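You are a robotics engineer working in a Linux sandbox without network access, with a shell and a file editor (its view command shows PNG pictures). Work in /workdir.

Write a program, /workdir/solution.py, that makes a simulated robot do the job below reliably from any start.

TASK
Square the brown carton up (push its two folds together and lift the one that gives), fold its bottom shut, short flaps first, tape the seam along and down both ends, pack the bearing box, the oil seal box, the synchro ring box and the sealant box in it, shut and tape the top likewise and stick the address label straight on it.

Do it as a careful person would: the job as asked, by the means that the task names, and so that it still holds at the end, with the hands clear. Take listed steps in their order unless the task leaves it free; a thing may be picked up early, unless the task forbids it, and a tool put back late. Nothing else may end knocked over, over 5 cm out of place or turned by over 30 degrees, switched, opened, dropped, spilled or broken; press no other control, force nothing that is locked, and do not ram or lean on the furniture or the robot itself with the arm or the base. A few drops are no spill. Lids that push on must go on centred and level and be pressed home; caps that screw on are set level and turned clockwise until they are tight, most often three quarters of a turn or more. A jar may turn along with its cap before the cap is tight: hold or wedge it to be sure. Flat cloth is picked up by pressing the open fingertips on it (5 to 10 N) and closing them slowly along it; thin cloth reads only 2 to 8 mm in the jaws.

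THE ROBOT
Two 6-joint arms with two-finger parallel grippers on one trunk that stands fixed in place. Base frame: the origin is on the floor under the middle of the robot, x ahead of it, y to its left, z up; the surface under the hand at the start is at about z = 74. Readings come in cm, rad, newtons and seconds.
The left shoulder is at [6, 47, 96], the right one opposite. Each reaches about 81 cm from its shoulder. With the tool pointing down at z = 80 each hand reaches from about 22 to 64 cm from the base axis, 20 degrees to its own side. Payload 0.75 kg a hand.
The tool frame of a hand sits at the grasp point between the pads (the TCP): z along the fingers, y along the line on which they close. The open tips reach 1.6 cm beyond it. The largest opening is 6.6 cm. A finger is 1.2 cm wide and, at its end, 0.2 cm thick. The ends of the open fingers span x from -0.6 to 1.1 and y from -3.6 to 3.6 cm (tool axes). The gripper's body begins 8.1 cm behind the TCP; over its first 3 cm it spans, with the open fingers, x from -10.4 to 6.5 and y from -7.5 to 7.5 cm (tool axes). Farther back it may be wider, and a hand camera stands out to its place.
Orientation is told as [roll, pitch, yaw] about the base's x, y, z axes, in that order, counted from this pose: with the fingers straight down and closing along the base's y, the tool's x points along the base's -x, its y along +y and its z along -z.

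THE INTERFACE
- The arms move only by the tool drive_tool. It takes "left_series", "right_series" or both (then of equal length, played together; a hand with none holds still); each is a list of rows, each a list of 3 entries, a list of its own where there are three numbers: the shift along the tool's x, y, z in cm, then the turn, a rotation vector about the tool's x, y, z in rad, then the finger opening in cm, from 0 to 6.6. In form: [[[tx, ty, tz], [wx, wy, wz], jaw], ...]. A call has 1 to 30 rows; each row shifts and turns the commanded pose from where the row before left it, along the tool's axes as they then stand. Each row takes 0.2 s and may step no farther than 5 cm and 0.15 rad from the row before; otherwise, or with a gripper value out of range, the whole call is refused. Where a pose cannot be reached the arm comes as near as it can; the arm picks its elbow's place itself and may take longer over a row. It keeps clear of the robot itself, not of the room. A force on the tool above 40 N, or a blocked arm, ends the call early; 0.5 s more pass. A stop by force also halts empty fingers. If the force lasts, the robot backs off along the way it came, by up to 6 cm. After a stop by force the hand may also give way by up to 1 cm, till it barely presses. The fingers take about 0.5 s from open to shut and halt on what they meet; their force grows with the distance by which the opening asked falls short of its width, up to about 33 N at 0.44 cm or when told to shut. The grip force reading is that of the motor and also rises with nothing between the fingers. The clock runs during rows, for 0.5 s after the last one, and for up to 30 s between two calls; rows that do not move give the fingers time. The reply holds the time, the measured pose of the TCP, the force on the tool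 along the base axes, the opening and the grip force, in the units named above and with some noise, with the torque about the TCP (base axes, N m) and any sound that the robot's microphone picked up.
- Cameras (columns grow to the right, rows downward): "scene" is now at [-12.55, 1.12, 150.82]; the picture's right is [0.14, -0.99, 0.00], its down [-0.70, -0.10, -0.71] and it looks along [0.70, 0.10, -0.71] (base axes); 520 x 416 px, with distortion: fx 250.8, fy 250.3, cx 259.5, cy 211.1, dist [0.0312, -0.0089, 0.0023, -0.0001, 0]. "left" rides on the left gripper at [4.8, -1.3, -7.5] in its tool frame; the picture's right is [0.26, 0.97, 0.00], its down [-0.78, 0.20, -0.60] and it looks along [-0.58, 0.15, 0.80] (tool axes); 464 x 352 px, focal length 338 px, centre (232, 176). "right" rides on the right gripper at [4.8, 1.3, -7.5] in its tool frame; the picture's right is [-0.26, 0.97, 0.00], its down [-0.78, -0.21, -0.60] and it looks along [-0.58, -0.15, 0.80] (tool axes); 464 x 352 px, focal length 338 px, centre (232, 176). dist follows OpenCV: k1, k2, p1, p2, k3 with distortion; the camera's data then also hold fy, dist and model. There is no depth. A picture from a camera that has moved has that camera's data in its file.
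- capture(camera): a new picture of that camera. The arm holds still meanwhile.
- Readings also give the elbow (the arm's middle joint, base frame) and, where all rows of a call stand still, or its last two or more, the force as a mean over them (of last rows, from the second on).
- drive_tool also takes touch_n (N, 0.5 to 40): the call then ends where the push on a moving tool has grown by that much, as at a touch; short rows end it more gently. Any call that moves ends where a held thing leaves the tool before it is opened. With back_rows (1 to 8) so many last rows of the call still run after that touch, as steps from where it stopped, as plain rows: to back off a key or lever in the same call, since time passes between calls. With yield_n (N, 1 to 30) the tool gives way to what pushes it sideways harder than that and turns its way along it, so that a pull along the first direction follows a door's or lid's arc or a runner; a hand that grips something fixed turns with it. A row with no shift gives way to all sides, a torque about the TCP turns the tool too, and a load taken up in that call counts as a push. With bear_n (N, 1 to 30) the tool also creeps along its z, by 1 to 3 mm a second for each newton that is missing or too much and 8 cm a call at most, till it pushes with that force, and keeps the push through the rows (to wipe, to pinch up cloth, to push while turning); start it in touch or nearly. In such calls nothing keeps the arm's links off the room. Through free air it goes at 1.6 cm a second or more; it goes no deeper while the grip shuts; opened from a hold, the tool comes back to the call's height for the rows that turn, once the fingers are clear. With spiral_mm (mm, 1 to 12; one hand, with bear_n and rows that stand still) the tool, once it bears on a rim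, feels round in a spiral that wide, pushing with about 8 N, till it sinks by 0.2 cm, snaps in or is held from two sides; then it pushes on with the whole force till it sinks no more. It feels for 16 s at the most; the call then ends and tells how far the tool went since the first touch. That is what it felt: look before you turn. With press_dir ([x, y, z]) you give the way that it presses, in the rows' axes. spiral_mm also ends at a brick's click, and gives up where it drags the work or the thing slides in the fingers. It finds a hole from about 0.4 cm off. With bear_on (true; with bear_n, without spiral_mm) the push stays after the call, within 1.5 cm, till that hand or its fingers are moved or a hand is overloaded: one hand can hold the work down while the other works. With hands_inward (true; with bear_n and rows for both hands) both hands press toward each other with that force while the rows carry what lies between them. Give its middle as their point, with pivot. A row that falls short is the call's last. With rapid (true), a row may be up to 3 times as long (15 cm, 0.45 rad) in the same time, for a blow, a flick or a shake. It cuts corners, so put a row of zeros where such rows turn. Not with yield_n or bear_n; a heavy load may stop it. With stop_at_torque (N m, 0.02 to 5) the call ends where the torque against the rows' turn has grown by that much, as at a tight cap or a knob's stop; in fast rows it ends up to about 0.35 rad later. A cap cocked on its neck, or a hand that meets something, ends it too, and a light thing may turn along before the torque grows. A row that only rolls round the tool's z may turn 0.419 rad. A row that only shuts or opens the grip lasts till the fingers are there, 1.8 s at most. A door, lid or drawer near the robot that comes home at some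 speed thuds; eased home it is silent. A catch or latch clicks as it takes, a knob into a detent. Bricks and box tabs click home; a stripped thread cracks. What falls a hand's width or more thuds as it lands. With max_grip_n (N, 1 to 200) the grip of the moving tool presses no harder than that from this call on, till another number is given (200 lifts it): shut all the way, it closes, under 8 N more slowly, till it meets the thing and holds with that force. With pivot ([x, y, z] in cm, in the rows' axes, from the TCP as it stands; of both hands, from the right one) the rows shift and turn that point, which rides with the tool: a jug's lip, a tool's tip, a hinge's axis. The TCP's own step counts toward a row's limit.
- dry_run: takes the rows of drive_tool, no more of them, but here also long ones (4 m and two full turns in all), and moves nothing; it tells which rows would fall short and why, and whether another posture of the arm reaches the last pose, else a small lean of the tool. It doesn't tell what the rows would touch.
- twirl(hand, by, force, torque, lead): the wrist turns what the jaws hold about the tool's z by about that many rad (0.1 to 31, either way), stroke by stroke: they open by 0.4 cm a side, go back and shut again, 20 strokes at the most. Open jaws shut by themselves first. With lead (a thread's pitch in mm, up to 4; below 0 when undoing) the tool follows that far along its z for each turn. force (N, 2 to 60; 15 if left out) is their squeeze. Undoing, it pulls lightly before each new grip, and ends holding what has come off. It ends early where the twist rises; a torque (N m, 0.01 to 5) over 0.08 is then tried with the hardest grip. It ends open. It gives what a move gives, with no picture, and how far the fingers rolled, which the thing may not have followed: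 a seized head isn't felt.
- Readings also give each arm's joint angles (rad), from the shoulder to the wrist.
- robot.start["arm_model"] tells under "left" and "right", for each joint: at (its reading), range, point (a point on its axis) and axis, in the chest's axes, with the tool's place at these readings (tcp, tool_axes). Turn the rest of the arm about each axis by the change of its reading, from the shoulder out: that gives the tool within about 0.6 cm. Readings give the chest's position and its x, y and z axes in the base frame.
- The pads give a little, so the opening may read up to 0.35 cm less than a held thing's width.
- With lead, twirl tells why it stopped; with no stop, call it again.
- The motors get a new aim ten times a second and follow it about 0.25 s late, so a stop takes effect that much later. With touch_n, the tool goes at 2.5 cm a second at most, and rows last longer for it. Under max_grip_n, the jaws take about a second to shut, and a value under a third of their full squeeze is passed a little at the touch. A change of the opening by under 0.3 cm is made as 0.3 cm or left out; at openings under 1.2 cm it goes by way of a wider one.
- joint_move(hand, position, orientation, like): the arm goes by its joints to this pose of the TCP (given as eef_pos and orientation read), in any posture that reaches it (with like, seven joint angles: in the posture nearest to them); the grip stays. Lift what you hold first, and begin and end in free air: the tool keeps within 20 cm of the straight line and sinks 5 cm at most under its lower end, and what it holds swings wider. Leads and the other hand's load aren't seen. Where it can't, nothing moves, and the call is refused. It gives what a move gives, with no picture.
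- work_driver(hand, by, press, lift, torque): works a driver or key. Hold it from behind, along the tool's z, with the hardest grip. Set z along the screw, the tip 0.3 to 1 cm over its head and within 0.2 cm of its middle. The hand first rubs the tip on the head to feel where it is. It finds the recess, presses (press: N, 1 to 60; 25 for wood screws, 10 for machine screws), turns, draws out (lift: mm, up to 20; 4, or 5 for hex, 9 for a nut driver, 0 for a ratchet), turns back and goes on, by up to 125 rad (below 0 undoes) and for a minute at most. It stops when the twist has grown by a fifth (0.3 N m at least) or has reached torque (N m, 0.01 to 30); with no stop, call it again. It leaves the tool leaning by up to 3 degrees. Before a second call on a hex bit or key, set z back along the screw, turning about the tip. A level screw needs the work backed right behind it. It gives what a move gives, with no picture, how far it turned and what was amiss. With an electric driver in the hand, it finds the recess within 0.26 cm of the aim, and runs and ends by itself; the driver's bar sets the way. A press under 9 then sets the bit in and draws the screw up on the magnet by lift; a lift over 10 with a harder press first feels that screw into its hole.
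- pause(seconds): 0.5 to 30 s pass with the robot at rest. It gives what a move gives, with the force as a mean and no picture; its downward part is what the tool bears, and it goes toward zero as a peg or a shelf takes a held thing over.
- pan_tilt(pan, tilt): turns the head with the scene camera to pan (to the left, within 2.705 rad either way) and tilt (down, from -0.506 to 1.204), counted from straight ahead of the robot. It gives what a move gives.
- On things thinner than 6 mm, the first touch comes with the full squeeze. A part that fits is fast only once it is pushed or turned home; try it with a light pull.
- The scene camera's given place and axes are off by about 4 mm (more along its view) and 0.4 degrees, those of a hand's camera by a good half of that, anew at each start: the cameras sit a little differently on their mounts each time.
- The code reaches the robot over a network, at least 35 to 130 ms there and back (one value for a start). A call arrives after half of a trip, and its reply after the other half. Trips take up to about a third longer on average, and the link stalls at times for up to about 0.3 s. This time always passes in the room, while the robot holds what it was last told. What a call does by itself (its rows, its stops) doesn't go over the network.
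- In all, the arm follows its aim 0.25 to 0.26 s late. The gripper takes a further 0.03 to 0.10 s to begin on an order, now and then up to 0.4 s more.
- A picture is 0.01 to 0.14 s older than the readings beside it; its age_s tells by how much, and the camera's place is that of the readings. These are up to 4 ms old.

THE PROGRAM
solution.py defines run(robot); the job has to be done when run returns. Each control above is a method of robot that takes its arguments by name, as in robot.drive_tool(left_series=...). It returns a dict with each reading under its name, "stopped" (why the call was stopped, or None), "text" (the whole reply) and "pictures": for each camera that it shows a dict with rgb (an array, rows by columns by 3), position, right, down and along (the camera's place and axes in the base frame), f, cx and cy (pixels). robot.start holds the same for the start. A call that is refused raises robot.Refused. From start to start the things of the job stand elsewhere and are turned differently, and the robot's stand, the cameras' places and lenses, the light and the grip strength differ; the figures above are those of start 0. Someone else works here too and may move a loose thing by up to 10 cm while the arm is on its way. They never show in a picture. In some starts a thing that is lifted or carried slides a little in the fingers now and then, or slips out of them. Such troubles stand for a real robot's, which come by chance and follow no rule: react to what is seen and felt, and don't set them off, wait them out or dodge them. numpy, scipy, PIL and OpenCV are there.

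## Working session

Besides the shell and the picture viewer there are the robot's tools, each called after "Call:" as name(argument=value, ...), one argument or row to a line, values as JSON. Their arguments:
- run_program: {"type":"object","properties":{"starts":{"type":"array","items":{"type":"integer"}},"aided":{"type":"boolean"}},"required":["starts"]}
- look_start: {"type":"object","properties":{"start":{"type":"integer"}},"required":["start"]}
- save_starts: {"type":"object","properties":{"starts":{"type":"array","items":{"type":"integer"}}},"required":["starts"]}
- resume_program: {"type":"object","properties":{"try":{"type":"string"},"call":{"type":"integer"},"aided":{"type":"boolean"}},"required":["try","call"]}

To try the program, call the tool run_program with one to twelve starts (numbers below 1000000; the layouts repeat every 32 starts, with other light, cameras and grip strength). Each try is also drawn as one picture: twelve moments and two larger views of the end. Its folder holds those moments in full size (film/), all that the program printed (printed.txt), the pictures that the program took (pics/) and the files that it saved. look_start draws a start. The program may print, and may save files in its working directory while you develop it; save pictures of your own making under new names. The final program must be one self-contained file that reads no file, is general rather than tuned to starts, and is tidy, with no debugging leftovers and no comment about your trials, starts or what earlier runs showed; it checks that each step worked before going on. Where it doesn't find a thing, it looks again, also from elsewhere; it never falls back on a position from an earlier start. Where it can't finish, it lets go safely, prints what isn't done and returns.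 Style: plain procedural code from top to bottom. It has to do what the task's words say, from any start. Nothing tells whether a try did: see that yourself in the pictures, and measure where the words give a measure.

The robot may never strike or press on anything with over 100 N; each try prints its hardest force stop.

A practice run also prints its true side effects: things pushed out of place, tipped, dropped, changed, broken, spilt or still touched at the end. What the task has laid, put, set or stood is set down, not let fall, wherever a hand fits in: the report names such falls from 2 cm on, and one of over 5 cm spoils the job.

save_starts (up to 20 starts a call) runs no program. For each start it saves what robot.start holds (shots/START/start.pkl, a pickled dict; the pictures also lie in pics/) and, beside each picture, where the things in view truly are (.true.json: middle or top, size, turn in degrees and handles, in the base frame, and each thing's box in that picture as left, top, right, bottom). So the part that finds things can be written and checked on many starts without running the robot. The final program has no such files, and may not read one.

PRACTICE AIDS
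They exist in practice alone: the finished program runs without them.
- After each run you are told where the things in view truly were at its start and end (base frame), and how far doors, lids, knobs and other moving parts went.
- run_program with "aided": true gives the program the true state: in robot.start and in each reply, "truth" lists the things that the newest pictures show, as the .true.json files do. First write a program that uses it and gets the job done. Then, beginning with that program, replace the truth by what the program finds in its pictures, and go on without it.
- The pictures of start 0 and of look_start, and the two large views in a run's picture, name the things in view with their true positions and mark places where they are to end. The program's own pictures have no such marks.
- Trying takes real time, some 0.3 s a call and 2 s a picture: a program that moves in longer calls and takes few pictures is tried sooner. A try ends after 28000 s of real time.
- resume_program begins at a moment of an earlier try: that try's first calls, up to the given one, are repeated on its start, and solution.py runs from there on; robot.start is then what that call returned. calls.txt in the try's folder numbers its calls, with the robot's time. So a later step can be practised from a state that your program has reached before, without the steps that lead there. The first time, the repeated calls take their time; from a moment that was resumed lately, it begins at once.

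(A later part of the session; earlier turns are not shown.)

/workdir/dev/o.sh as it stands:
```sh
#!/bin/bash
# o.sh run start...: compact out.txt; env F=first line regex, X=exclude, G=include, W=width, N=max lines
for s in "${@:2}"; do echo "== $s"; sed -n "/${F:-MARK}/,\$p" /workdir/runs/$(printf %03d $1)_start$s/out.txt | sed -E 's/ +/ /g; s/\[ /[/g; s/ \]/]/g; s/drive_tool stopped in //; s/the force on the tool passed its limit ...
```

```bash
cd /workdir; cat src/g_label.py src/z_dbg.py; cat dev/mk.sh
```

```text
# ---------------------------------------------------------------- the label

LABEL_PINCH = 1.2


def holding_label(point, f, pitch, skew, aside, roll):
    """The pose that holds the label by a point of its near end, askew and aside for reach, pitched down along f."""
    n = np.cross(UP, f)
    return tip_at(point + aside * n, turn(n, pitch) @ turn(UP, skew) @ tilted(f, 1.25, roll))


def fetching(grip):
    """Poses that come up to the label's free end, pinch it and draw it off the feeder."""
    middle, along = state['label']
    return [holding_label(middle + (inward - LABEL_LENGTH / 2) * along + up * UP, along, 0, *grip)
            for inward, up in ((-5, 0), (-1, 0), (LABEL_PINCH, 0), (-3, 0.8), (-8, 4), (-9, 10))]


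def laying(pinch, f, grip):
    """Poses that hold the label level over where its pinched end goes, then set its far end on and lay it down."""
    free = LABEL_LENGTH - LABEL_PINCH
    return [holding_label(pinch + 8.5 * UP, f, -0.3, *grip)] + [
        holding_label(pinch + free * (1 - np.cos(a)) * f + (0.4 + free * np.sin(a)) * UP, f, 0.25, *grip)
        for a in (0.95, 0.75, 0.6, 0.45, 0.3, 0.15, 0.0)]


def way_with_label(pinch, f):
    """The left hand's grip, and its wrist postures for fetching and laying, that keep farthest from the limits."""
    ways = []
    for skew, aside in ((-0.2, 0), (0.1, 0), (-0.5, 0), (-0.8, 0), (-0.8, 1.5), (-0.85, 2.8)):
        for grip in ((skew, aside, -np.pi / 2), (skew, aside, np.pi / 2)):
            fetch, lay = ([comfort('left', poses, flip) for flip in (False, True)] for poses in (fetching(grip), laying(pinch, f, grip)))
            awkward = 0.1 * abs(skew + 0.2) + 0.015 * aside + 0.03 * (grip[2] > 0)
            ways += [(min(fetch[a], lay[b], 0.25) - awkward + 0.02 * (a == b), grip, a, b) for a in (False, True) for b in (False, True)]
    #D print('label way', max(ways))
    return max(ways)[1:]


def take_label(grip, flip):
    before = state['label'][0]
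    poses = fetching(grip)
    travel('left', poses[0] + (3.0,), flip)
    see_label()
    need(np.linalg.norm(state['label'][0] - before) < 1.5, 'the label has been moved')
    steer('left', poses[:3])
    set_jaw('left', 0)
    #D print('pinched', tip('left'), true_of('address label'))
    move(5, left=poses[3:])
    #D print('off', tip('left'), true_of('address label')); mark()


def aim_label(grip, flip):
    """Hold the label over the carton and straighten it by sight; returns the poses that lay it down."""
    middle, along = carton_pose()
    pinch = middle + (HEIGHT / 2 + CARD) * UP + (LABEL_PINCH - LABEL_LENGTH / 2) * along
    travel('left', laying(pinch, along, grip)[0], flip)
    for _ in range(3):
        steer('left', laying(pinch, along, grip)[:1] * 2)
        see_carton()
        middle, f = carton_pose()
        seen = find_label(look(), tip('left')[2], (*(tip('left') + 4.5 * along)[:2], 12), bearing(along))
        need(seen is not None, 'the label is not in the hand')
        askew = wrap(bearing(f) - bearing(seen[1]), np.pi)
        #D print('over', tip('left'), 'seen', seen[0], np.degrees(bearing(seen[1])).round(1), true_of('address label'), true_line()); mark()
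        pinch = middle + (HEIGHT / 2 + CARD) * UP + level(pinch - seen[0]) @ turn(UP, askew).T
        along = turn(UP, askew) @ along
        if abs(askew) < 0.03:
            break
    return laying(pinch, along, grip)


def put_label_on():
    """Lay the label along the seam with the left hand, and hold it down with the right while the fingers peel off.
    A carton that stands in front of the feeder is pushed aside meanwhile."""
    see_carton(HANDS)
    see_label()
    middle, f = carton_pose()
    crowding = middle[1] + WIDTH / 2 + 7.5 - (state['label'][0] - 9 * state['label'][1])[1]
    if crowding > 1:
        shove_carton(-np.cross(UP, f), crowding)
    grip, fetch_flip, lay_flip = way_with_label(free_place() + (HEIGHT + 2 * CARD) * UP - 4.5 * f, f)
    take_label(grip, fetch_flip)
    short = free_place()[1] - 1 - state['carton']['place'][1]
    if short > 1.5:
        persist(shove_carton, np.cross(UP, carton_pose()[1]), short, hands=['right'])
    poses = aim_label(grip, lay_flip)
    steer('left', poses[1:3])
    steer('left', poses[3:], 4)
    #D print('down', tip('left'), true_of('address label')); mark()
    middle, f = carton_pose()
    pressing = lambda up: tip_at(middle + (HEIGHT / 2 + CARD + up) * UP, tilted(unit(np.cross(UP, f) - f), 0.6), 0.0)
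    travel('right', pressing(7))
    steer('right', [pressing(4), pressing(2)])
    move(4, right=pressing(-1.8))
    set_jaw('left', 1.5)
    back = unit(level(poses[-1][1][:, 2]))
    move(3, left=shifted('left', 0.6 * UP - 6 * back))
    move(left=shifted('left', 6 * UP - 3 * back))
    move(right=pressing(7))
    #D print('out', true_of('address label'), true_line()); mark()


def press_label():
    """Press the label on all along, and see that it lies straight."""
    for hand in HANDS:
        park(hand)
    see_carton(HANDS)
    middle, f = carton_pose()
    top = middle + (HEIGHT / 2 + CARD) * UP
    centre, along = seek('the label', lambda picture: find_label(picture, top[2], (*top[:2], 14), bearing(f)))
    R = tilted(along, 0.0)
    travel('right', tip_at(centre + 6 * UP, R, 5.5))
    for s in (4.8, 1.6, -1.6, -4.8):
        steer('right', [tip_at(centre + s * along + 2.5 * UP, R)])
        move(6, right=[tip_at(centre + s * along + z * UP, R) for z in (-1.5, 3)])
    move(right=shifted('right', 6 * UP))
    park('right')
    #D print('label', centre - top, np.degrees(bearing(along) - bearing(f)).round(1), true_of('address label'), true_line())
    if abs(wrap(bearing(along) - bearing(f), np.pi)) > 0.15:
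        raise Failed('the label is askew')


# ================= development aids
import pickle, copy, glob, os, sys, time, warnings
warnings.simplefilter('ignore')
np.set_printoptions(precision=2, suppress=True, linewidth=190, legacy='1.25')
Rot = Rotation
DBG = {'n': 0, 'log': {}, 'calls': [], 'marks': {}, 'truth': {}}
DBGV = False
QUIET = True
FROM = ()
FIRST, LAST = 0, 99
class Proxy:
    def __init__(s, r): s.r = r; s.start = r.start; s.Refused = r.Refused
    def __getattr__(s, name):
        f = getattr(s.r, name)
        def g(**k):
            try: out = f(**k)
            except s.Refused as e:
                DBG['n'] += 1; print('REFUSED', name, str(e)[:200]); raise
            DBG['n'] += 1
            if out.get('stopped'): print('#%d STOP' % DBG['n'], name, out['stopped'][:110])
            if 'out of reach' in out['text'] and DBG['n'] > DBG.get('oor', -99) + 25: DBG['oor'] = DBG['n']; print('#%d OUT OF REACH' % DBG['n'], [l[:5] + l[58:120] for l in out['text'].split('\n') if 'out of reach' in l])
            snd = [l[:100] for l in out['text'].split('\n') if l.startswith('heard') and 'thud' in l]
            if snd: print('#%d' % DBG['n'], snd)
            DBG['calls'].append((DBG['n'], name, copy.deepcopy(state.get('aim')), {a: b for a, b in k.items() if 'series' not in a}, {a: b for a, b in out.items() if a != 'pictures'}, copy.deepcopy({a: state[a] for a in ('aim', 'goal', 'trim', 'jaw') if a in state})))
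            if 'truth' in out: DBG['truth'] = {t['name'].replace('brown carton ', ''): t for t in out['truth']}
            if name == 'capture': mark()
            return out
        return g
def mark(tag=''):
    DBG['log'][DBG['n']] = copy.deepcopy({k: ({a: b for a, b in v.items() if a != 'pictures'} if k == 'reply' else v) for k, v in state.items() if k != 'robot'})
    if tag: DBG['marks'][tag] = DBG['n']; print('MARK', tag, 'call', DBG['n'], 't %.0f' % state['reply'].get('clock', 0), 'cpu %.0f' % time.process_time())
def force(h):
    r = state['reply']; return np.array(r.get(h + '_mean force', r[h + '_contact_force']), float)
def rep(tag, *hands):
    mark()
    for h in hands or HANDS:
        p, R = measured(h); a, Ra = state['goal'][h]
        print('#%d %s %s tip' % (DBG['n'], tag, h[0]), tip(h).round(1), 'miss', (p - a).round(1), np.degrees(rotvec(R @ Ra.T)).round(0), 'trim', state['trim'][h][:3].round(1), 'F', force(h).round(0), 'gap', gap(h), 'q', joints(h).round(1))
def true_carton(T):
    th = None
    for k in ('left wall', 'right wall'):
        if k in T: th = np.radians(T[k]['now'])
    if 'back wall' in T: th = np.radians(180 - T['back wall']['now'])
    if th is None: th = np.pi / 2
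    X, Y, Z = np.eye(3); e = vec(np.cos(th), 0, np.sin(th)); ne = vec(-np.sin(th), 0, np.cos(th))
    mid = {'front': (11 * X - .175 * Z, -X, 5.05), 'right': (22 * X + 7.5 * e - .175 * ne, -e, 4.68), 'back': (11 * X + 15 * e + .175 * Z, X, 5.05), 'left': (7.5 * e + .175 * ne, e, 4.68)}
    m, w = [], []
    for n, (c, ax, d) in mid.items():
        for end, sg in (('bottom', -1), ('top', 1)):
            t = T.get('%s %s flap' % (n, end))
            if t: m += [c + sg * d * Y, c + sg * d * Y - sg * 6 * ax]; w += [vec(*t['pivot']), vec(*t['pivot']) + 6 * vec(*t['axis'])]
        t = T.get(n + ' wall')
        if t: m += [c, c - 6 * Y]; w += [vec(*t['centre']), vec(*t['centre']) + 6 * vec(*t['axis'])]
    assert len(m) > 2
    m, w = np.array(m), np.array(w)
    R = Rot.align_vectors(w - w.mean(0), m - m.mean(0))[0].as_matrix()
    o = w.mean(0) - R @ m.mean(0)
    return o, R, th
def true_line():
    T = DBG['truth']
    try: o, R, th = true_carton(T)
    except Exception as e: return 'no truth'
    c = o + R @ vec(11 + 7.5 * np.cos(th), 0, 7.5 * np.sin(th))
    return 'c %s yaw %.0f up %.0f/%.0f th %.0f ' % (c.round(1), np.degrees(bearing(R[:, 0])), np.degrees(np.arcsin(R[2, 0])), np.degrees(np.arcsin(R[2, 1])), np.degrees(th)) + ' '.join('%s%s%.0f' % (k[0], k.split()[1][0].upper(), t['now']) for k, t in sorted(T.items()) if 'flap' in k and abs(t['now']) > 1.5)
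def brief(tag='', *hands):
    mark(); print('#%d' % DBG['n'], tag, true_line(), *['%s %s' % (h[0], tip(h).round(1)) for h in hands])
def saw(c, ranges):
    print('#%d SAW' % DBG['n'], c['place'][:2].round(1), 'yaw %.0f share %.2f' % (np.degrees(c['yaw']), c['share']), *['%s %.0f' % (k, c[k]) for k in ranges], '|', true_line())
def tape_st(tag):
    top, f = carton_pose(); top = top + 5.4 * UP
    T = DBG['truth']; B = np.stack([f, np.cross(UP, f), UP]); p, R = measured('right'); o, Gm = held_gun(state['hold'])
    true = ''
    if 'red tape gun' in T:
        t = T['red tape gun']; d = vec(*t['centre']) - vec(*t['handles'][0])
        G = Rot.align_vectors([d, Gm[:, 1]], [vec(9.35, 1.7, 0), vec(0, 1, 0)], weights=[1, 10])[0].as_matrix()
        true = (B @ (vec(*t['centre']) + G @ vec(14.15, -5.05, 0) - top)).round(1)
    mark(); print('#%d' % DBG['n'], tag, 'nom', (B @ (o - top)).round(1), 'true', true, 'tz %.1f' % state['trim']['right'][2], gap('right'), true_line().split(' th ')[0][2:], DBG.pop('tape', ''))
def true_of(name):
    t = DBG['truth'].get(name); return t and (t['centre'], t['yaw'], t.get('tilt'))
real_run = main = run
def run(robot):
    robot = Proxy(robot)
    out = sys.stdout; sys.stdout = open('out.txt', 'w', buffering=1)
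    try:
        if FROM:
            if isinstance(FROM, dict):
                st = int(os.getcwd().split('start')[-1]); globals()['FROM'] = (FROM[st][0], st, FROM[st][1])
                if len(FROM) and 'STEP' in globals(): globals()['FIRST'] = STEP[st]
            begin(robot)
            d = glob.glob('/workdir/runs/%03d_start%d' % FROM[:2])[0]
            old = pickle.load(open(d + '/log.pkl', 'rb'))
            state.update(old['log'][max(k for k in old['log'] if k <= FROM[2])]); DBG['n'] = FROM[2]
            if FROM[2] not in old['log']:
                c = [c for c in old['calls'] if c[0] == FROM[2]][0]
                state.update(c[5] if len(c) > 5 else dict(aim=c[2]))
            DBG['log'] = {k: v for k, v in old['log'].items() if k <= FROM[2]}
            if 'left_eef_pos' in robot.start: state['reply'] = robot.start
            globals()['begin'] = lambda robot: None
            main(robot)
        else: real_run(robot)
    except Failed as e: print('FAILED', e)
    except Exception:
        import traceback; print('CRASH', traceback.format_exc()[-900:])
    finally:
        if QUIET: robot.r.pan_tilt(pan=2.6, tilt=-0.4)
        mark(); pickle.dump(DBG, open('log.pkl', 'wb')); sys.stdout.close(); sys.stdout = out
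        print(open('out.txt').read().split('\n')[-2][:200])
LENIENT = False
_check_tape = check_tape
def check_tape():
    try: _check_tape()
    except Again as e:
        key = ('tapefail', state['carton']['lower']); DBG[key] = DBG.get(key, 0) + 1
        if not LENIENT or 'open' in str(e) or ('seam' in str(e) and DBG[key] < 2): raise
        print('IGNORED', e)
#!/bin/bash
# mk.sh [< body]  -> solution.py (debug build) from src/*.py;  final.sh strips the '#D ' lines
cd /workdir; { cat src/*.py | sed 's/^\( *\)#D /\1/'; [ -t 0 ] || cat; } > solution.py; python3 -m py_compile solution.py && rm -rf __pycache__
```

```bash
cd /workdir; G="MARK|tape seam|far tail|IGNORED|Once more|Stopped|done|CRASH|Error|STOP|roller error|REFUSED" W=170 dev/o.sh 92 4 1 0 2 18
```

```text
== 4
MARK 0 finding the things call 0 t 0 cpu 1
MARK 1 making way for the carton call 8 t 5 cpu 3
MARK 2 squaring the carton up call 8 t 5 cpu 3
#36 STOP row 1 (left hand):  40 N 
#47 STOP row 3 (left hand):  40 N 
MARK 3 standing it bottom up call 65 t 82 cpu 8
MARK 4 shutting and taping its bottom call 83 t 111 cpu 11
roller error 1.5
tape seam 0.15 near 0.67
Once more, as the tape does not cover the seam
roller error 1.5
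tape seam 1.00 near 1.00
far tail 0.33
IGNORED the tape does not reach down the far end
MARK 5 turning it over call 376 t 489 cpu 26
MARK 6 opening its top call 415 t 544 cpu 30
#431 STOP row 2 (right hand):  40 N 
MARK 7 packing the bearing box call 436 t 572 cpu 32
MARK 8 packing the oil seal box call 488 t 630 cpu 35
MARK 9 packing the synchro ring box call 539 t 686 cpu 39
MARK 10 packing the sealant box call 590 t 742 cpu 42
MARK 11 shutting and taping its top call 642 t 803 cpu 45
Once more, as the short flaps do not stay under the long one
#743 STOP row 2 (left hand):  40 N 
roller error 1.4
tape seam 1.00 near 1.00
far tail 1.00
MARK 12 putting the label on call 835 t 1064 cpu 60
#845 STOP row 4 (left hand): the held thing left the tool; the commanded pose is now the measured one
Once more, as the label is not in the hand
#866 STOP row 5 (left hand): the held thing left the tool; the commanded pose is now the measured one
Once more, as the label is not in the hand
MARK 13 pressing the label down call 912 t 1164 cpu 66
The job is done.
== 1
MARK 0 finding the things call 0 t 0 cpu 1
MARK 1 making way for the carton call 8 t 5 cpu 3
MARK 2 squaring the carton up call 8 t 5 cpu 3
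#37 STOP row 1 (left hand):  41 N 
MARK 3 standing it bottom up call 62 t 83 cpu 10
MARK 4 shutting and taping its bottom call 82 t 113 cpu 12
#144 STOP row 2 (right hand):  42 N 
roller error 0.5
tape seam 1.00 near 1.00
far tail 1.00
MARK 5 turning it over call 261 t 353 cpu 22
MARK 6 opening its top call 305 t 415 cpu 27
MARK 7 packing the bearing box call 326 t 442 cpu 29
MARK 8 packing the oil seal box call 378 t 504 cpu 32
MARK 9 packing the synchro ring box call 429 t 563 cpu 36
MARK 10 packing the sealant box call 480 t 621 cpu 39
MARK 11 shutting and taping its top call 532 t 682 cpu 41
Once more, as the far short flap does not stay folded
Once more, as the short flaps do not stay under the long one
#649 STOP row 15 (left hand):  40 N 
roller error 0.7
#725 STOP row 2 (right hand): the arm was blocked; the commanded pose is now the measured one
tape seam 1.00 near 0.00
IGNORED the tape does not reach down the near end
MARK 12 putting the label on call 750 t 984 cpu 59
#760 STOP row 4 (left hand): the held thing left the tool; the commanded pose is now the measured one
Once more, as the label is not in the hand
Once more, as the label is not in the hand
Once more, as the label is not in the hand
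REFUSED joint_move it found no way there; nothing moved
Stopped, as the label is not in the hand 
== 0
MARK 0 finding the things call 0 t 0 cpu 1
MARK 1 making way for the carton call 8 t 5 cpu 3
MARK 2 squaring the carton up call 8 t 5 cpu 3
MARK 3 standing it bottom up call 61 t 79 cpu 10
REFUSED joint_move it found no way there; nothing moved
REFUSED joint_move it found no way there; nothing moved
MARK 4 shutting and taping its bottom call 83 t 110 cpu 12
roller error 1.2
tape seam 1.00 near 0.83
far tail 1.00
MARK 5 turning it over call 281 t 358 cpu 22
MARK 6 opening its top call 323 t 416 cpu 26
MARK 7 packing the bearing box call 344 t 443 cpu 29
REFUSED joint_move it found no way there; nothing moved
MARK 8 packing the oil seal box call 398 t 502 cpu 32
MARK 9 packing the synchro ring box call 450 t 557 cpu 35
MARK 10 packing the sealant box call 503 t 615 cpu 38
MARK 11 shutting and taping its top call 554 t 669 cpu 41
roller error 1.2
#709 STOP row 2 (right hand): the arm was blocked; the commanded pose is now the measured one
#711 STOP row 8 (right hand): the arm was blocked; the commanded pose is now the measured one
#714 STOP row 3 (right hand): the arm was blocked; the commanded pose is now the measured one
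#716 STOP row 7 (right hand): the arm was blocked; the commanded pose is now the measured one
#722 STOP row 1 (right hand): the arm was blocked; the commanded pose is now the measured one
#724 STOP row 23 (right hand): the arm was blocked; the commanded pose is now the measured one
#751 STOP row 6 (right hand): the arm was blocked; the commanded pose is now the measured one
#753 STOP row 8 (right hand): the arm was blocked; the commanded pose is now the measured one
#760 STOP row 3 (right hand):  43 N 
#762 STOP row 4 (right hand):  40 N 
#765 STOP row 3 (right hand): the held thing left the tool; the commanded pose is now the measured one
Once more, as the flaps have come open
Stopped, as the carton is nowhere to be seen 
== 2
MARK 0 finding the things call 0 t 0 cpu 1
MARK 1 making way for the carton call 8 t 5 cpu 3
MARK 2 squaring the carton up call 8 t 5 cpu 3
MARK 3 standing it bottom up call 57 t 77 cpu 6
MARK 4 shutting and taping its bottom call 77 t 106 cpu 9
#162 STOP row 6 (right hand):  40 N 
#167 STOP joint_move stopped (right hand):  40 N 
#169 STOP joint_move stopped (right hand):  47 N 
Stopped, as the tape gun is nowhere to be seen 
== 18
MARK 0 finding the things call 0 t 0 cpu 1
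MARK 1 making way for the carton call 8 t 5 cpu 3
MARK 2 squaring the carton up call 8 t 5 cpu 3
#25 STOP row 1 (right hand):  40 N 
#42 STOP row 2 (right hand):  46 N 
MARK 3 standing it bottom up call 52 t 68 cpu 6
MARK 4 shutting and taping its bottom call 72 t 96 cpu 9
roller error 0.7
tape seam 0.11 near 0.00
Once more, as the tape does not cover the seam
Once more, as the long flaps do not stay shut
Once more, as the long flaps do not stay shut
Stopped, as the long flaps do not stay shut 
```

```bash
cd /workdir; G="MARK|tape seam|far tail|IGNORED|Once more|Stopped|done|CRASH|Error|STOP|roller error|REFUSED" W=170 dev/o.sh 92 5 9 7 8 23
```

```text
== 5
MARK 0 finding the things call 0 t 0 cpu 1
MARK 1 making way for the carton call 8 t 5 cpu 3
MARK 2 squaring the carton up call 8 t 5 cpu 3
#25 STOP row 1 (right hand):  45 N 
MARK 3 standing it bottom up call 80 t 116 cpu 10
MARK 4 shutting and taping its bottom call 98 t 142 cpu 13
roller error 0.5
tape seam 1.00 near 1.00
far tail 0.50
IGNORED the tape does not reach down the far end
MARK 5 turning it over call 277 t 370 cpu 22
#287 STOP row 4 (left hand):  40 N 
#289 STOP row 5 (right hand): the arm was blocked (hand on something outside); the commanded pose is now the 
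#292 STOP row 2 (right hand):  40 N 
#293 STOP row 6 (right hand):  41 N 
#294 STOP row 6 (right hand):  40 N 
#295 STOP row 8 (right hand):  40 N 
#296 STOP row 6 (right hand):  44 N 
Once more, as the carton has slipped
MARK 6 opening its top call 339 t 462 cpu 28
#355 STOP row 2 (right hand):  43 N 
#356 STOP row 6 (right hand):  46 N 
MARK 7 packing the bearing box call 360 t 489 cpu 30
MARK 8 packing the oil seal box call 412 t 550 cpu 33
Stopped, as the carton is nowhere to be seen 
== 9
MARK 0 finding the things call 0 t 0 cpu 1
MARK 1 making way for the carton call 8 t 6 cpu 3
MARK 2 squaring the carton up call 26 t 28 cpu 3
#52 STOP row 1 (right hand):  42 N 
#60 STOP row 3 (right hand): the arm was blocked (hand on something outside); the commanded pose is now the 
#71 STOP row 3 (right hand): the arm was blocked (hand on something outside); the commanded pose is now the 
#73 STOP row 9 (right hand): the arm was blocked (hand on something outside); the commanded pose is now the 
#83 STOP row 3 (right hand):  40 N 
MARK 3 standing it bottom up call 93 t 122 cpu 7
MARK 4 shutting and taping its bottom call 112 t 150 cpu 10
roller error 0.4
tape seam 1.00 near 1.00
far tail 1.00
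MARK 5 turning it over call 288 t 383 cpu 20
#298 STOP row 4 (left hand):  40 N 
#300 STOP row 5 (right hand): the arm was blocked (hand on something outside); the commanded pose is now the 
#302 STOP row 7 (right hand):  40 N 
#303 STOP row 6 (right hand):  41 N 
#304 STOP row 6 (right hand):  40 N 
#305 STOP row 6 (right hand):  40 N 
#306 STOP row 7 (right hand):  40 N 
#307 STOP row 6 (right hand):  42 N 
Once more, as the carton has slipped
MARK 6 opening its top call 349 t 476 cpu 26
#364 STOP row 2 (right hand):  40 N 
#365 STOP row 5 (right hand):  42 N 
Once more, as the long flaps do not stay apart
MARK 7 packing the bearing box call 400 t 545 cpu 31
MARK 8 packing the oil seal box call 453 t 605 cpu 34
Stopped, as the carton is nowhere to be seen 
== 7
MARK 0 finding the things call 0 t 0 cpu 1
MARK 1 making way for the carton call 8 t 5 cpu 3
MARK 2 squaring the carton up call 8 t 5 cpu 3
#37 STOP row 3 (left hand):  40 N 
#49 STOP row 3 (left hand):  41 N 
#57 STOP row 3 (right hand):  40 N 
MARK 3 standing it bottom up call 65 t 85 cpu 6
MARK 4 shutting and taping its bottom call 84 t 113 cpu 9
roller error -0.7
tape seam 1.00 near 1.00
far tail 1.00
MARK 5 turning it over call 269 t 366 cpu 20
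MARK 6 opening its top call 308 t 423 cpu 25
#323 STOP row 2 (right hand):  40 N 
#324 STOP row 5 (right hand):  46 N 
#325 STOP row 6 (right hand):  42 N 
Once more, as the long flaps do not stay apart
MARK 7 packing the bearing box call 347 t 477 cpu 29
Once more, as the bearing box has been moved
MARK 8 packing the oil seal box call 409 t 555 cpu 34
MARK 9 packing the synchro ring box call 461 t 616 cpu 37
MARK 10 packing the sealant box call 513 t 676 cpu 40
MARK 11 shutting and taping its top call 566 t 741 cpu 43
#641 STOP row 2 (right hand):  40 N 
CRASH , line 2157, in run
ValueError: cannot convert float NaN to integer
== 8
MARK 0 finding the things call 0 t 0 cpu 1
MARK 1 making way for the carton call 8 t 5 cpu 3
MARK 2 squaring the carton up call 8 t 5 cpu 3
MARK 3 standing it bottom up call 49 t 65 cpu 10
MARK 4 shutting and taping its bottom call 69 t 92 cpu 12
roller error 1.5
tape seam 1.00 near 1.00
far tail 1.00
MARK 5 turning it over call 257 t 331 cpu 22
MARK 6 opening its top call 298 t 389 cpu 27
MARK 7 packing the bearing box call 319 t 416 cpu 29
REFUSED joint_move it found no way there; nothing moved
MARK 8 packing the oil seal box call 374 t 478 cpu 32
MARK 9 packing the synchro ring box call 426 t 535 cpu 35
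MARK 10 packing the sealant box call 477 t 589 cpu 38
Once more, as the sealant box has been moved
Once more, as the sealant box has been moved
MARK 11 shutting and taping its top call 547 t 668 cpu 43
Once more, as the carton has been moved
#615 STOP row 11 (right hand):  40 N 
#618 STOP row 9 (right hand):  43 N 
#622 STOP row 15 (left hand):  40 N 
#651 STOP row 2 (right hand):  40 N 
#653 STOP row 10 (right hand):  40 N 
roller error 1.5
#729 STOP row 2 (right hand):  47 N 
#731 STOP row 7 (right hand):  44 N 
Once more, as the flaps have come open
#760 STOP row 7 (left hand):  40 N 
Stopped, as the tape gun is nowhere to be seen 
== 23
MARK 0 finding the things call 0 t 0 cpu 1
MARK 1 making way for the carton call 8 t 5 cpu 3
MARK 2 squaring the carton up call 26 t 28 cpu 3
#53 STOP row 1 (right hand):  48 N 
#99 STOP row 3 (left hand):  40 N 
MARK 3 standing it bottom up call 109 t 142 cpu 12
MARK 4 shutting and taping its bottom call 129 t 171 cpu 14
Once more, as the short flaps do not stay under the long one
#216 STOP row 2 (right hand):  46 N 
Once more, as the carton has been moved
#262 STOP row 2 (right hand):  42 N 
roller error 0.8
tape seam 1.00 near 1.00
far tail 1.00
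MARK 5 turning it over call 381 t 510 cpu 31
MARK 6 opening its top call 420 t 568 cpu 36
#436 STOP row 2 (right hand):  40 N 
Once more, as the long flaps do not stay apart
MARK 7 packing the bearing box call 471 t 637 cpu 41
REFUSED joint_move it found no way there; nothing moved
MARK 8 packing the oil seal box call 527 t 703 cpu 45
MARK 9 packing the synchro ring box call 579 t 760 cpu 48
#620 STOP joint_move stopped (right hand): the held thing left the tool; the commanded pose is now the measured one
Once more, as the synchro ring box is not in the hand
Once more, as the synchro ring box is not in the hand
Once more, as the synchro ring box is not in the hand
Stopped, as the synchro ring box is not in the hand 
```

```bash
cd /workdir; F="MARK 4" W=190 dev/o.sh 92 2 | cut -c1-190 | head -70
```

```text
== 2
MARK 4 shutting and taping its bottom call 77 t 106 cpu 9
#78 SAW [42.5 -11] yaw -0 0.39 walls 87 left -1 right 0 far -3 | c [42.7 -11 86.6] yaw 179 th 88 
#82 SAW [42.7 -11.1] yaw 1 0.37 | c [42.6 -11.1 86.6] yaw 179 th 88 
#88 out c [42.7 -11.1 86.7] yaw 179 th 88 l [36 -5.4 99.6] r [56.1 -6.7 98.8]
#91 in c [42.6 -11.1 86.6] yaw 179 th 88 lB31 r [51.7 -6.7 97]
#93 in c [42.6 -11.2 86.6] yaw 179 th 88 lB70 r [49.5 -7.9 93.6]
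#97 deep c [43.2 -11.3 86.6] yaw 179 th 92 lB108 l [36.1 -5.4 99.6] r [49 -10 90.2]
#101 SAW [42.6 -11.2] yaw -1 0.47 walls 87 left -4 right 0 far 48 | c [42.7 -11.4 86.6] yaw 179 th 88 lB57
#104 SAW [42.6 -11.4] yaw -1 0.41 | c [42.7 -11.4 86.6] yaw 179 th 88 lB57
#110 out c [42.7 -11.3 86.7] yaw 179 th 88 lB57 l [49.6 -5.4 99.9] r [29 -6.8 99.7]
#113 in c [42.8 -11 86.6] yaw 179 th 89 fT2 lB57 rB24 r [33 -6.7 97]
#115 in c [42.8 -11.1 86.6] yaw 179 th 89 fT2 lB57 rB62 r [35.5 -7.4 93.6]
#119 deep c [42.7 -11.9 86.6] yaw 180 th 87 bT2 fB-4 fT-3 lB57 rB122 l [49.6 -5.4 99.9] r [36.3 -11.2 88.6]
#123 SAW [42.7 -11.5] yaw 2 0.49 walls 87 left -1 right 2 far 48 | c [42.8 -11.5 86.6] yaw -179 th 87 lB57 rB64
#127 SAW [42.7 -11.4] yaw 2 0.49 | c [42.8 -11.5 86.6] yaw -179 th 87 lB57 rB64
#139 hold c [42.5 -11.2 86.6] yaw 180 th 87 bB-10 fB-2 lB95 rB103 l [49.3 -5.7 99.8] r [45.5 -13.4 89.6]
#140 left c [42.5 -11.3 86.6] yaw 180 th 87 bB-10 fB51 lB95 rB103 l [49.3 -12 97.2] r [45.4 -13.4 89.5]
#142 down c [41.9 -12.1 86.6] yaw -180 th 87 bT3 fB85 lB90 rB89 l [48.7 -14.5 93.1] r [43.2 -12.9 101.6]
#145 SAW [42.1 -11.2] yaw -2 0.47 walls 90 left 47 right 14 near 82 far 90 | c [42 -11.4 86.6] yaw 180 th 87 fB43 fT2 lB88 rB84
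#150 SAW [42 -11.3] yaw -3 0.49 | c [42 -11.4 86.6] yaw 180 th 87 fB43 fT2 lB88 rB84
#155 steady c [42 -10.8 86.6] yaw 180 th 87 fB55 fT6 lB89 rB86 l [38.1 -10.5 96.8] r [46 -14.3 98.9]
#156 right c [41.6 -11.8 86.6] yaw 177 th 90 bB77 fB78 lB89 rB89 l [38.1 -10.5 96.2] r [46.1 -8.2 93.2]
#158 face c [41.2 -14.1 86.6] yaw 176 th 90 bB90 fB49 lB90 rB90 l [38.1 -10.4 96.1] r [46 -12.6 91.8]
#161 both c [41.2 -14.2 86.6] yaw 176 th 90 bB90 bT5 fB74 lB90 rB90 l [39.9 -13.2 94.5] r [46.2 -12.8 91.8]
#162 STOP row 6 (right hand):  40 N 
#164 held c [41.2 -16.9 86.6] yaw 178 th 91 bB86 fB69 fT-6 lB90 rB89 l [40.5 -13.4 94.1]
#165 SAW [41 -16.6] yaw -1 0.37 right 90 | c [41.2 -16.9 86.6] yaw 178 th 91 bB86 fB69 fT-6 lB90 rB89
#167 STOP joint_move stopped (right hand):  40 N 
#169 STOP joint_move stopped (right hand):  47 N 
Stopped, as the tape gun is nowhere to be seen 
```

```bash
cd /workdir; ls runs/092_start2 runs/092_start2/film; ls runs/092_start2/pics | tr '\n' ' '; cat dev/mont.py; cat /tmp/j2.py
```

```text
runs/092_start2:
calls.txt
film
film.png
log.pkl
out.txt
pics
printed.txt
solution.py

runs/092_start2/film:
00_0s.png
01_7s.png
02_22s.png
03_52s.png
04_80s.png
05_106s.png
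06_129s.png
07_151s.png
08_197s.png
09_243s.png
10_247s.png
11_256s.png
000_left.json 000_left.png 000_right.json 000_right.png 000_scene.json 000_scene.png 005_scene.json 005_scene.png 006_scene.json 006_scene.png 007_scene.json 007_scene.png 008_scene.json 008_scene.png 009_scene.json 009_scene.png 010_scene.json 010_scene.png 016_scene.json 016_scene.png 041_scene.json 041_scene.png 058_scene.json 058_scene.png 068_scene.json 068_scene.png 070_scene.json 070_scene.png 073_scene.json 073_scene.png 089_scene.json 089_scene.png 090_scene.json 090_scene.png 091_scene.json 091_scene.png 096_scene.json 096_scene.png 118_scene.json 118_scene.png 121_scene.json 121_scene.png 142_scene.json 142_scene.png 146_scene.json 146_scene.png 166_scene.json 166_scene.png 171_scene.json 171_scene.png 188_scene.json 188_scene.png 189_scene.json 189_scene.png 196_scene.json 196_scene.png 199_scene.json 199_scene.png 201_scene.json 201_scene.png 203_scene.json 203_scene.png import sys,glob
from PIL import Image,ImageDraw
# usage: mont.py cols scale files...   (hand pictures are turned upright with env ROT=1)
import os
cols=int(sys.argv[1]); sc=float(sys.argv[2]); fs=sys.argv[3:]
ims=[]
crop=os.environ.get('CROP')
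for f in fs:
    im=Image.open(f).convert('RGB')
    if os.environ.get('ROT') and ('left' in f or 'right' in f): im=im.rotate(180)
    if crop and ('scene' in f or 'film' in f): im=im.crop(tuple(map(int,crop.split(','))))
    s=sc*(float(os.environ.get('SS',1)) if ('scene' in f or 'film' in f) else 1)
    im=im.resize((int(im.width*s),int(im.height*s)),Image.LANCZOS)
    ImageDraw.Draw(im).text((3,3),os.path.basename(f)[:-4],fill=(255,0,255))
    ims.append(im)
w=max(i.width for i in ims);h=max(i.height for i in ims)
rows=(len(ims)+cols-1)//cols
W=Image.new('RGB',(w*min(cols,len(ims)),h*rows))
for k,im in enumerate(ims): W.paste(im,((k%cols)*w,(k//cols)*h))
W.save(os.environ.get('OUT','/workdir/pics/a.png')); print(W.size)
import pickle,sys,numpy as np
exec(open('/workdir/dev/vis.py').read())
d=pickle.load(open('/workdir/runs/%s/log.pkl'%sys.argv[1],'rb'))
hands=[{'l':'left','r':'right'}[c] for c in (sys.argv[4] if len(sys.argv)>4 else 'lr')]
for c in d['calls']:
    if int(sys.argv[2])<=c[0]<=int(sys.argv[3]) and 'truth' in c[4]:
        o=c[4]; DBG['truth']={t['name'].replace('brown carton ',''):t for t in o['truth']}
        if 'left_eef_pos' not in o: continue
        state['reply']=o
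        s=' '.join('| %s %s lag %s F %s'%(h[0].upper(),tip(h).round(1),(measured(h)[0]-c[2][h][0]).round(1),np.round(o[h+'_contact_force']).astype(int)) for h in hands)
        print(' '.join(('%d %s %s'%(c[0],true_line().replace(' up 0/-90','').replace(' up -0/-90',''),s)).split()).replace('[ ','[').replace(' ]',']'))
```

```bash
cd /workdir; python3 /tmp/j2.py 092_start2 150 175 | cut -c1-220; CROP=130,60,480,330 python3 dev/mont.py 3 1.2 runs/092_start2/film/{08,09,10}*.png runs/092_start2/pics/{171,188,189}_scene.png
```

```text
151 c [42. -11.4 86.6] yaw 180 th 87 fB43 fT2 lB88 rB84 | L [38.1 -10. 100.] lag [-0. 0. -0.5] F [1 0 4] | R [45.7 -14.9 103.3] lag [-0.2 -0.1 -0.8] F [-6 -1 0]
152 c [42. -11.4 86.6] yaw 180 th 87 fB43 fT2 lB88 rB84 | L [37.9 -10.1 99.4] lag [-0.2 0. -0.5] F [0 -1 4] | R [45.7 -14.9 103.3] lag [-0.2 -0.1 -0.8] F [-5 -2 0]
153 c [42. -11.4 86.6] yaw 180 th 87 fB43 fT2 lB88 rB84 | L [37.9 -10.1 99.4] lag [-0.2 0. -0.5] F [0 0 2] | R [45.9 -14.8 101.8] lag [-0. -0.1 -0.3] F [1 0 3]
154 c [42. -11.4 86.6] yaw 180 th 87 fB43 fT2 lB88 rB84 | L [37.9 -10.1 99.3] lag [-0.2 -0. -0.6] F [1 0 4] | R [45.8 -14.9 100.6] lag [-0.1 -0.1 -0.3] F [1 0 3]
155 c [42. -10.8 86.6] yaw 180 th 87 fB55 fT6 lB89 rB86 | L [38.1 -10.5 96.8] lag [-0.2 -0.1 0.1] F [0 0 7] | R [46. -14.3 98.9] lag [-0. 0.3 0.8] F [0 0 11]
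156 c [41.6 -11.8 86.6] yaw 177 th 90 bB77 fB78 lB89 rB89 | L [38.1 -10.5 96.2] lag [-0.2 -0. -0.5] F [0 -1 3] | R [46.1 -8.2 93.2] lag [-0.2 0.7 2.6] F [-8 -3 26]
157 c [41.4 -13. 86.6] yaw 176 th 90 bB39 fB56 lB88 rB87 | L [38.1 -10.5 96.1] lag [-0.1 -0. -0.6] F [-1 1 4] | R [46.1 -14.6 99.] lag [0.1 -0. -1.6] F [10 3 -3]
158 c [41.2 -14.1 86.6] yaw 176 th 90 bB90 fB49 lB90 rB90 | L [38.1 -10.4 96.1] lag [-0.1 0. -0.6] F [-1 1 3] | R [46. -12.6 91.8] lag [-0.1 0.2 0.4] F [0 0 8]
159 c [41.2 -14.1 86.6] yaw 176 th 90 bB90 fB44 lB90 rB90 | L [38. -10. 97.4] lag [-0.2 0. -3.1] F [1 -3 -6] | R [46. -12.6 91.8] lag [-0.1 0.2 0.4] F [0 1 9]
160 c [41.2 -14.1 86.6] yaw 176 th 90 bB90 fB44 lB90 rB90 | L [38.3 -11.1 99.9] lag [0. 0.2 -2.] F [-4 4 -3] | R [46. -12.5 91.8] lag [-0.1 0.2 0.4] F [0 1 8]
161 c [41.2 -14.2 86.6] yaw 176 th 90 bB90 bT5 fB74 lB90 rB90 | L [39.9 -13.2 94.5] lag [1.9 0.5 4.1] F [-4 10 24] | R [46.2 -12.8 91.8] lag [0.1 -0. 0.4] F [-2 -4 11]
162 c [41.2 -16.4 86.6] yaw 178 th 91 bB82 fB65 fT-4 lB89 rB89 | L [40.9 -12.7 94.4] lag [2.8 1. 4.] F [-2 3 1] | R [46.5 -15. 92.9] lag [0.5 -1.4 -7.9] F [5 0 4]
163 c [41.2 -16.8 86.6] yaw 178 th 91 bB84 fB68 fT-5 lB89 rB89 | L [41.1 -13.2 94.1] lag [3. 0.6 3.6] F [2 8 20] | R [46.5 -15.3 92.6] lag [0. -0.4 -0.3] F [1 -4 1]
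164 c [41.2 -16.9 86.6] yaw 178 th 91 bB86 fB69 fT-6 lB90 rB89 | L [40.5 -13.4 94.1] lag [2.4 0.3 4.3] F [-6 16 24] | R [46.5 -15.5 92.4] lag [-0. -0.6 -0.5] F [-1 -5 -1]
167 c [42.1 -19.5 86.6] yaw -171 th 90 bB54 fB44 fT-2 lB87 rB88 | L [40.5 -13.7 94.3] lag [2.4 0.1 4.5] F [-2 0 -1] | R [47. -16. 95.7] lag [0.7 -1. 2.9] F [7 2 2]
168 c [42.1 -19.6 86.6] yaw -172 th 90 bB54 fB45 fT-3 lB87 rB88 | L [40.5 -13.7 93.9] lag [2.3 0.1 3.9] F [2 4 19] | R [47.1 -16.1 95.6] lag [0.1 -0.1 -0.1] F [2 -2 3]
169 c [42.7 -42.8 86.5] yaw 157 up 0/-89 th 88 bB89 bT14 fB26 fT-8 lB118 rB90 | L [38.4 -14. 89.9] lag [0.3 -0.2 -0.] F [-1 2 -1] | R [49.8 -43.3 89.1] lag [2.5 -26.2 -5.9] F [0 1 5]
170 c [42.8 -42.8 86.5] yaw 156 th 88 bB89 bT13 fB26 fT-7 lB117 rB90 | L [38.4 -13.9 89.6] lag [0.3 -0.1 -0.3] F [0 -1 3] | R [49.8 -43.2 89.1] lag [0. 0.1 0.] F [-3 1 4]
171 c [42.6 -45.5 86.6] yaw 165 th 89 bB90 fB-19 fT-8 lB122 rB90 | L [38.4 -13.8 89.4] lag [0.2 -0.1 -0.5] F [0 0 2] | R [49.9 -42.9 89.4] lag [0.1 0.4 0.3] F [-1 3 8]
173 c [40.3 -46.7 86.6] yaw 161 th 90 bB51 fB-5 fT-6 lB87 rB87 | L [38.3 -13.8 89.3] lag [0.2 -0.1 -0.6] F [0 1 1] | R [30.9 -49.9 106.3] lag [-19.5 -6.4 17.1] F [5 0 3]
174 c [40.3 -46.7 86.6] yaw 161 th 90 bB51 fB-5 fT-6 lB87 rB87 | L [38.3 -13.8 89.3] lag [0.2 -0.1 -0.6] F [1 0 2] | R [30.8 -50. 106.3] lag [0.1 0. -0.3] F [5 0 3]
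(1260, 648)
```

View /workdir/pics/a.png

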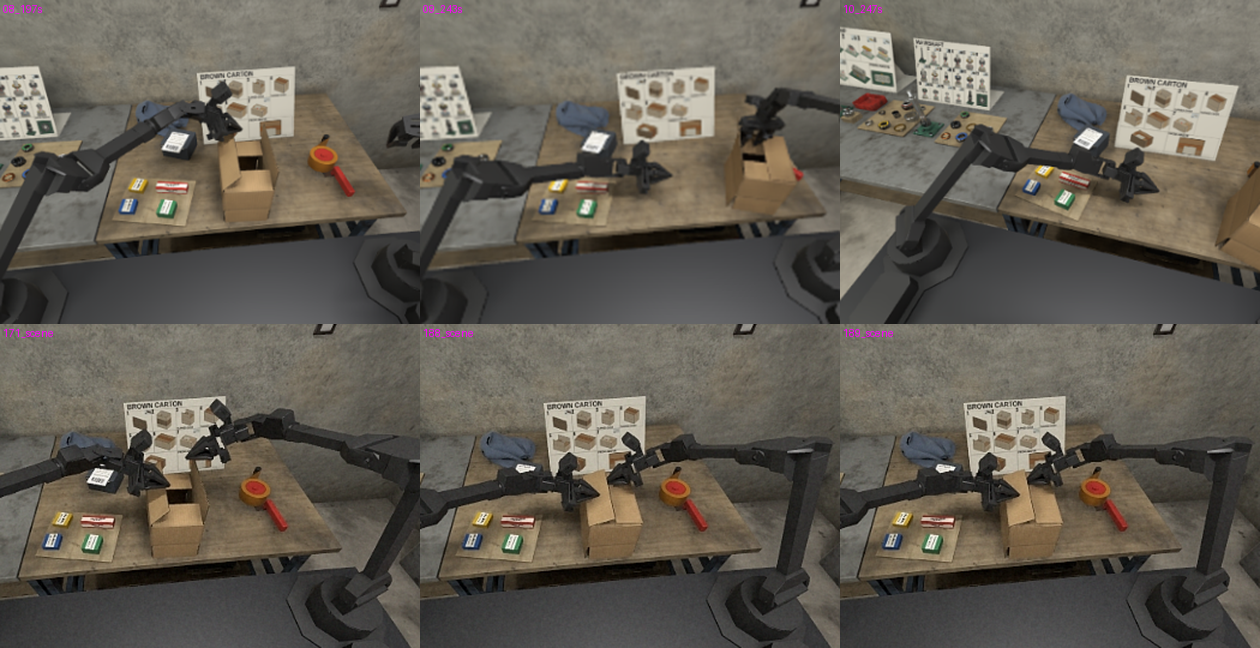

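```bash
cd /workdir; F="MARK 4" W=175 X=" (out|in) c" dev/o.sh 92 18 | head -75
```

```text
== 18
MARK 4 shutting and taping its bottom call 72 t 96 cpu 9
#73 SAW [38.6 -13.9] yaw 10 0.40 walls 86 left 2 right 0 far -3 | c [38.8 -14.1 86.6] yaw -171 th 86 
#77 SAW [38.7 -14.1] yaw 9 0.41 | c [38.8 -14 86.6] yaw -171 th 86 
#92 deep c [39 -14.8 86.6] yaw -174 th 90 fB-3 lB98 l [31.4 -9.9 99.4] r [44.9 -11.1 90.7]
#96 SAW [38.4 -15.4] yaw 3 0.46 walls 88 left -1 right 0 far 54 | c [38.4 -15.5 86.6] yaw -177 th 89 lB52
#99 SAW [38.2 -15.4] yaw 3 0.45 | c [38.4 -15.5 86.6] yaw -177 th 89 lB52
#114 deep c [38.8 -16.7 86.6] yaw -171 th 87 fB-4 fT-6 lB52 rB121 l [44.4 -9.9 99.4] r [32.3 -16.2 88.7]
#118 SAW [38.6 -16] yaw 9 0.48 walls 87 left -1 right 2 far 54 | c [38.7 -15.9 86.6] yaw -171 th 88 lB52 rB64
#122 SAW [38.7 -15.9] yaw 9 0.48 | c [38.7 -16 86.6] yaw -171 th 88 lB52 rB64
#131 hold c [38.3 -15.8 86.6] yaw -172 th 87 lB92 rB105 l [44.2 -9.3 99.3] r [41.5 -17.6 89.3]
#132 left c [38.3 -15.9 86.6] yaw -172 th 87 fB30 lB92 rB105 l [45.7 -15.3 97.7] r [41.5 -17.7 89.2]
#134 down c [38.2 -14.8 86.6] yaw -172 th 87 fB72 lB89 rB88 l [46 -17.8 93.6] r [40.7 -17.5 103.7]
#138 SAW [38.1 -15.4] yaw 8 0.51 walls 87 left 40 right -4 near 79 far 90 | c [38.2 -15.6 86.6] yaw -172 th 88 fB36 fT2 lB88 rB82
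#142 SAW [38.1 -15.4] yaw 8 0.45 | c [38.3 -15.6 86.6] yaw -172 th 88 fB36 fT2 lB88 rB82
#147 steady c [38.3 -15.6 86.6] yaw -172 th 88 bB5 fB35 fT2 lB88 rB82 l [34.1 -14.3 98.3] r [42.9 -19.7 100.3]
#148 right c [37.9 -14.8 86.6] yaw -173 th 89 bB84 bT-6 fB34 fT8 lB89 rB89 l [33.9 -14.5 98] r [42 -11.9 93.6]
#150 face c [37.9 -15.1 86.6] yaw -174 th 89 bB90 fB34 lB90 rB90 l [33.8 -14.6 98.1] r [42.9 -16 93.3]
#153 both c [37.9 -15.5 86.6] yaw -175 th 89 bB90 bT2 fB76 lB90 rB90 l [34.6 -19 93.9] r [43 -15.9 93.3]
#155 held c [37.9 -15.6 86.6] yaw -174 th 89 bB77 bT3 fB76 lB89 rB89 l [34.7 -19.1 94]
#156 SAW [37.7 -15.6] yaw 6 0.38 right 78 | c [37.9 -15.6 86.6] yaw -175 th 89 bB77 bT3 fB76 fT3 rB89
 handle [17.97 -0.45 0.25 0.01 0.13] miss 1.2
 handle [18.33 -0.24 1.29 0 0.06] miss 1.7
hold [19.11 0.4 1.39] 0.25 bias [-0.78 -0.64 -0.09]
#176 hover nom [14.5 -12.8 -2.6] true [15.2 -12.4 -3] tz 1.5 2.17 [38 -15.7 86.6] yaw -174 
#180 beside nom [13.1 -0 -5.4] true [13.6 0.1 -5.9] tz 2.5 2.17 [38 -15.7 86.6] yaw -175 13,-5
#190 wall nom [9.3 0 -4.5] true [12.9 -0 -4.6] tz 2.1 2.39 [37.6 -14.9 86.6] yaw -175 up -0/-89 12,-5 12,-5 11,-5 10,-5 10,-5 9,-5 9,-5 8,-5 7,-5
#193 on nom [8.2 0.2 -1.2] true [12.1 0 -1.5] tz 3.0 2.39 [37.6 -14.9 86.6] yaw -175 7,-3 7,-2 7,-1+
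roller error 0.7
#197 over nom [8.8 -0.1 2.8] true [9.9 0.1 2.1] tz 2.1 2.17 [37.6 -14.9 86.6] yaw -175 8,0 12,1 10,2
#202 top nom [1 -0 0.7] true [2.4 -0.7 1] tz -1.2 2.2 [37.6 -14.9 86.6] yaw -175 9,1+ 8,1+ 6,1 3,1 1,1
#215 top nom [-12.6 -0 -0.6] true [-10.5 -3.6 1] tz -2.0 2.28 [37.6 -15.8 86.6] yaw -175 -1,1 -4,1SNAP -6,1 -8,1 -10,1 -11,1 -12,1
#221 lean 65 nom [-13.3 -0.4 -2.9] true [-14 -2.4 -1.2] tz 0.9 2.17 [37.6 -15.7 86.6] yaw -175 -11,2 -14,-0 -13,-2
#231 wall nom [-8 -0.1 -2.5] true [-10.1 -4.4 -2.4] tz 1.1 2.28 [40.2 -15.6 86.6] yaw -168 -12,-2 -12,-2 -11,-2 -10,-2 -10,-2 -9,-2 -9,-2 -8,-2 -7,-2 -7,-2
#234 on nom [-7.9 0 -5.6] true [-10.1 -4.5 -5.4] tz 1.1 2.28 [40.2 -15.6 86.6] yaw -168 -7,-3 -7,-4 -7,-5
#241 away nom [-17.7 -11.7 -2.5] true [-19.9 -14.8 -3.2] tz 0.7 2.36 [40.9 -15.8 86.6] yaw -168 -6,-5 -6,-5 -6,-5 -6,-5 -16,-2
 handle [18.73 -0.29 0.98 0.07 0.23] miss 0.9
gun back ([42.9, -54.5, 76.9], -5.0, 0)
#255 SAW [40.8 -15.5] yaw 12 0.41 | c [40.9 -15.6 86.6] yaw -168 th 92 bB78 fB78 rB89
tape seam 0.11 near 0.00
Once more, as the tape does not cover the seam
#259 SAW [40.5 -15.5] yaw 13 0.47 walls 94 left 82 right 86 | c [40.9 -15.6 86.6] yaw -168 th 92 bB78 fB78 rB89
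#263 SAW [40.5 -15.5] yaw 12 0.42 | c [41 -15.6 86.6] yaw -168 th 92 bB78 fB78 rB89
#268 steady c [40.9 -15.4 86.6] yaw -168 th 92 bB81 fB87 rB90 l [36.5 -15.6 96.2] r [44.1 -11.4 93.7]
#269 right c [40.9 -15.4 86.6] yaw -168 th 92 bB81 fB87 rB90 l [36.5 -15.6 96.2] r [44.1 -11.3 93.7]
#271 face c [41 -16 86.6] yaw -168 th 92 bB90 fB78 rB90 l [36.5 -15.6 96.1] r [45.5 -15.8 93.4]
#274 both c [41.2 -17.1 86.6] yaw -168 th 92 bB90 bT9 fB80 rB90 l [37.3 -19.2 93.6] r [45.7 -16.5 93.3]
#276 held c [41.1 -16.7 86.6] yaw -168 th 92 bB90 bT6 fB87 rB90 l [37.4 -19.5 92.7]
#277 SAW [40.8 -16.6] yaw 12 0.38 right 30 | c [41.1 -16.7 86.6] yaw -168 th 92 bB90 bT6 fB87 rB90
Once more, as the long flaps do not stay shut
#282 SAW [40.8 -16.1] yaw 12 0.46 walls 93 left 78 right 29 | c [41 -16.2 86.6] yaw -168 th 92 bB78 bT2 fB78 rB89
#285 SAW [40.8 -16.2] yaw 11 0.43 | c [41 -16.2 86.6] yaw -168 th 92 bB78 bT2 fB78 rB89
#290 steady c [41 -16.2 86.6] yaw -168 th 92 bB78 bT2 fB78 rB89 l [36.8 -16.3 96.2] r [44.9 -16.9 97]
#291 right c [40.7 -13.8 86.5] yaw -167 up 0/-89 th 92 bB90 bT-6 fB87 fT16 rB90 l [36.8 -16.3 96.1] r [45.3 -13 93.2]
#293 face c [41.1 -15.2 86.6] yaw -166 th 92 bB90 fB76 fT4 rB90 l [36.8 -16.3 96] r [45.7 -16.3 93.4]
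#296 both c [41.4 -16.4 86.6] yaw -166 th 92 bB90 bT8 fB80 rB90 l [37.5 -19.8 93.3] r [45.6 -16.2 93.4]
#299 held c [41.5 -17 86.6] yaw -166 up -0/-89 th 92 bB90 bT12 fB88 fT-4 rB90 l [37.6 -20.1 92.6]
#300 SAW [41.1 -16.9] yaw 15 0.34 right 32 | c [41.5 -17 86.6] yaw -166 up -0/-89 th 92 bB90 bT12 fB88 fT-4 rB90
Once more, as the long flaps do not stay shut
#305 SAW [41.1 -16.4] yaw 15 0.44 walls 90 left 80 right 32 | c [41.4 -16.4 86.6] yaw -165 th 92 bB78 bT2 fB78 rB89
#308 SAW [41.1 -16.4] yaw 14 0.41 | c [41.3 -16.4 86.6] yaw -165 th 92 bB78 bT2 fB78 rB89
#313 steady c [41.4 -16.4 86.6] yaw -165 th 92 bB78 bT2 fB78 rB89 l [37 -16.7 96.1] r [45.2 -16.5 97]
#314 right c [41 -14.1 86.5] yaw -165 up 0/-89 th 92 bB90 bT-5 fB87 fT14 rB90 l [37 -16.7 96.1] r [45.4 -13.2 93.3]
#316 face c [41.2 -15.1 86.6] yaw -163 th 92 bB90 fB78 fT2 rB90 l [37 -16.7 96] r [45.7 -16.6 93.4]
#319 both c [41.6 -16.6 86.5] yaw -164 th 92 bB90 bT10 fB80 rB90 l [38.1 -20.5 93.4] r [45.8 -16.5 93.3]
#321 held c [41.7 -16.7 86.5] yaw -163 th 92 bB78 bT12 fB80 fT-11 rB89 l [38.1 -20.6 93.6]
#322 SAW [41.3 -16.8] yaw 17 0.33 right 33 | c [41.7 -16.7 86.5] yaw -163 th 92 bB78 bT12 fB80 fT-11 rB89
Stopped, as the long flaps do not stay shut 
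```

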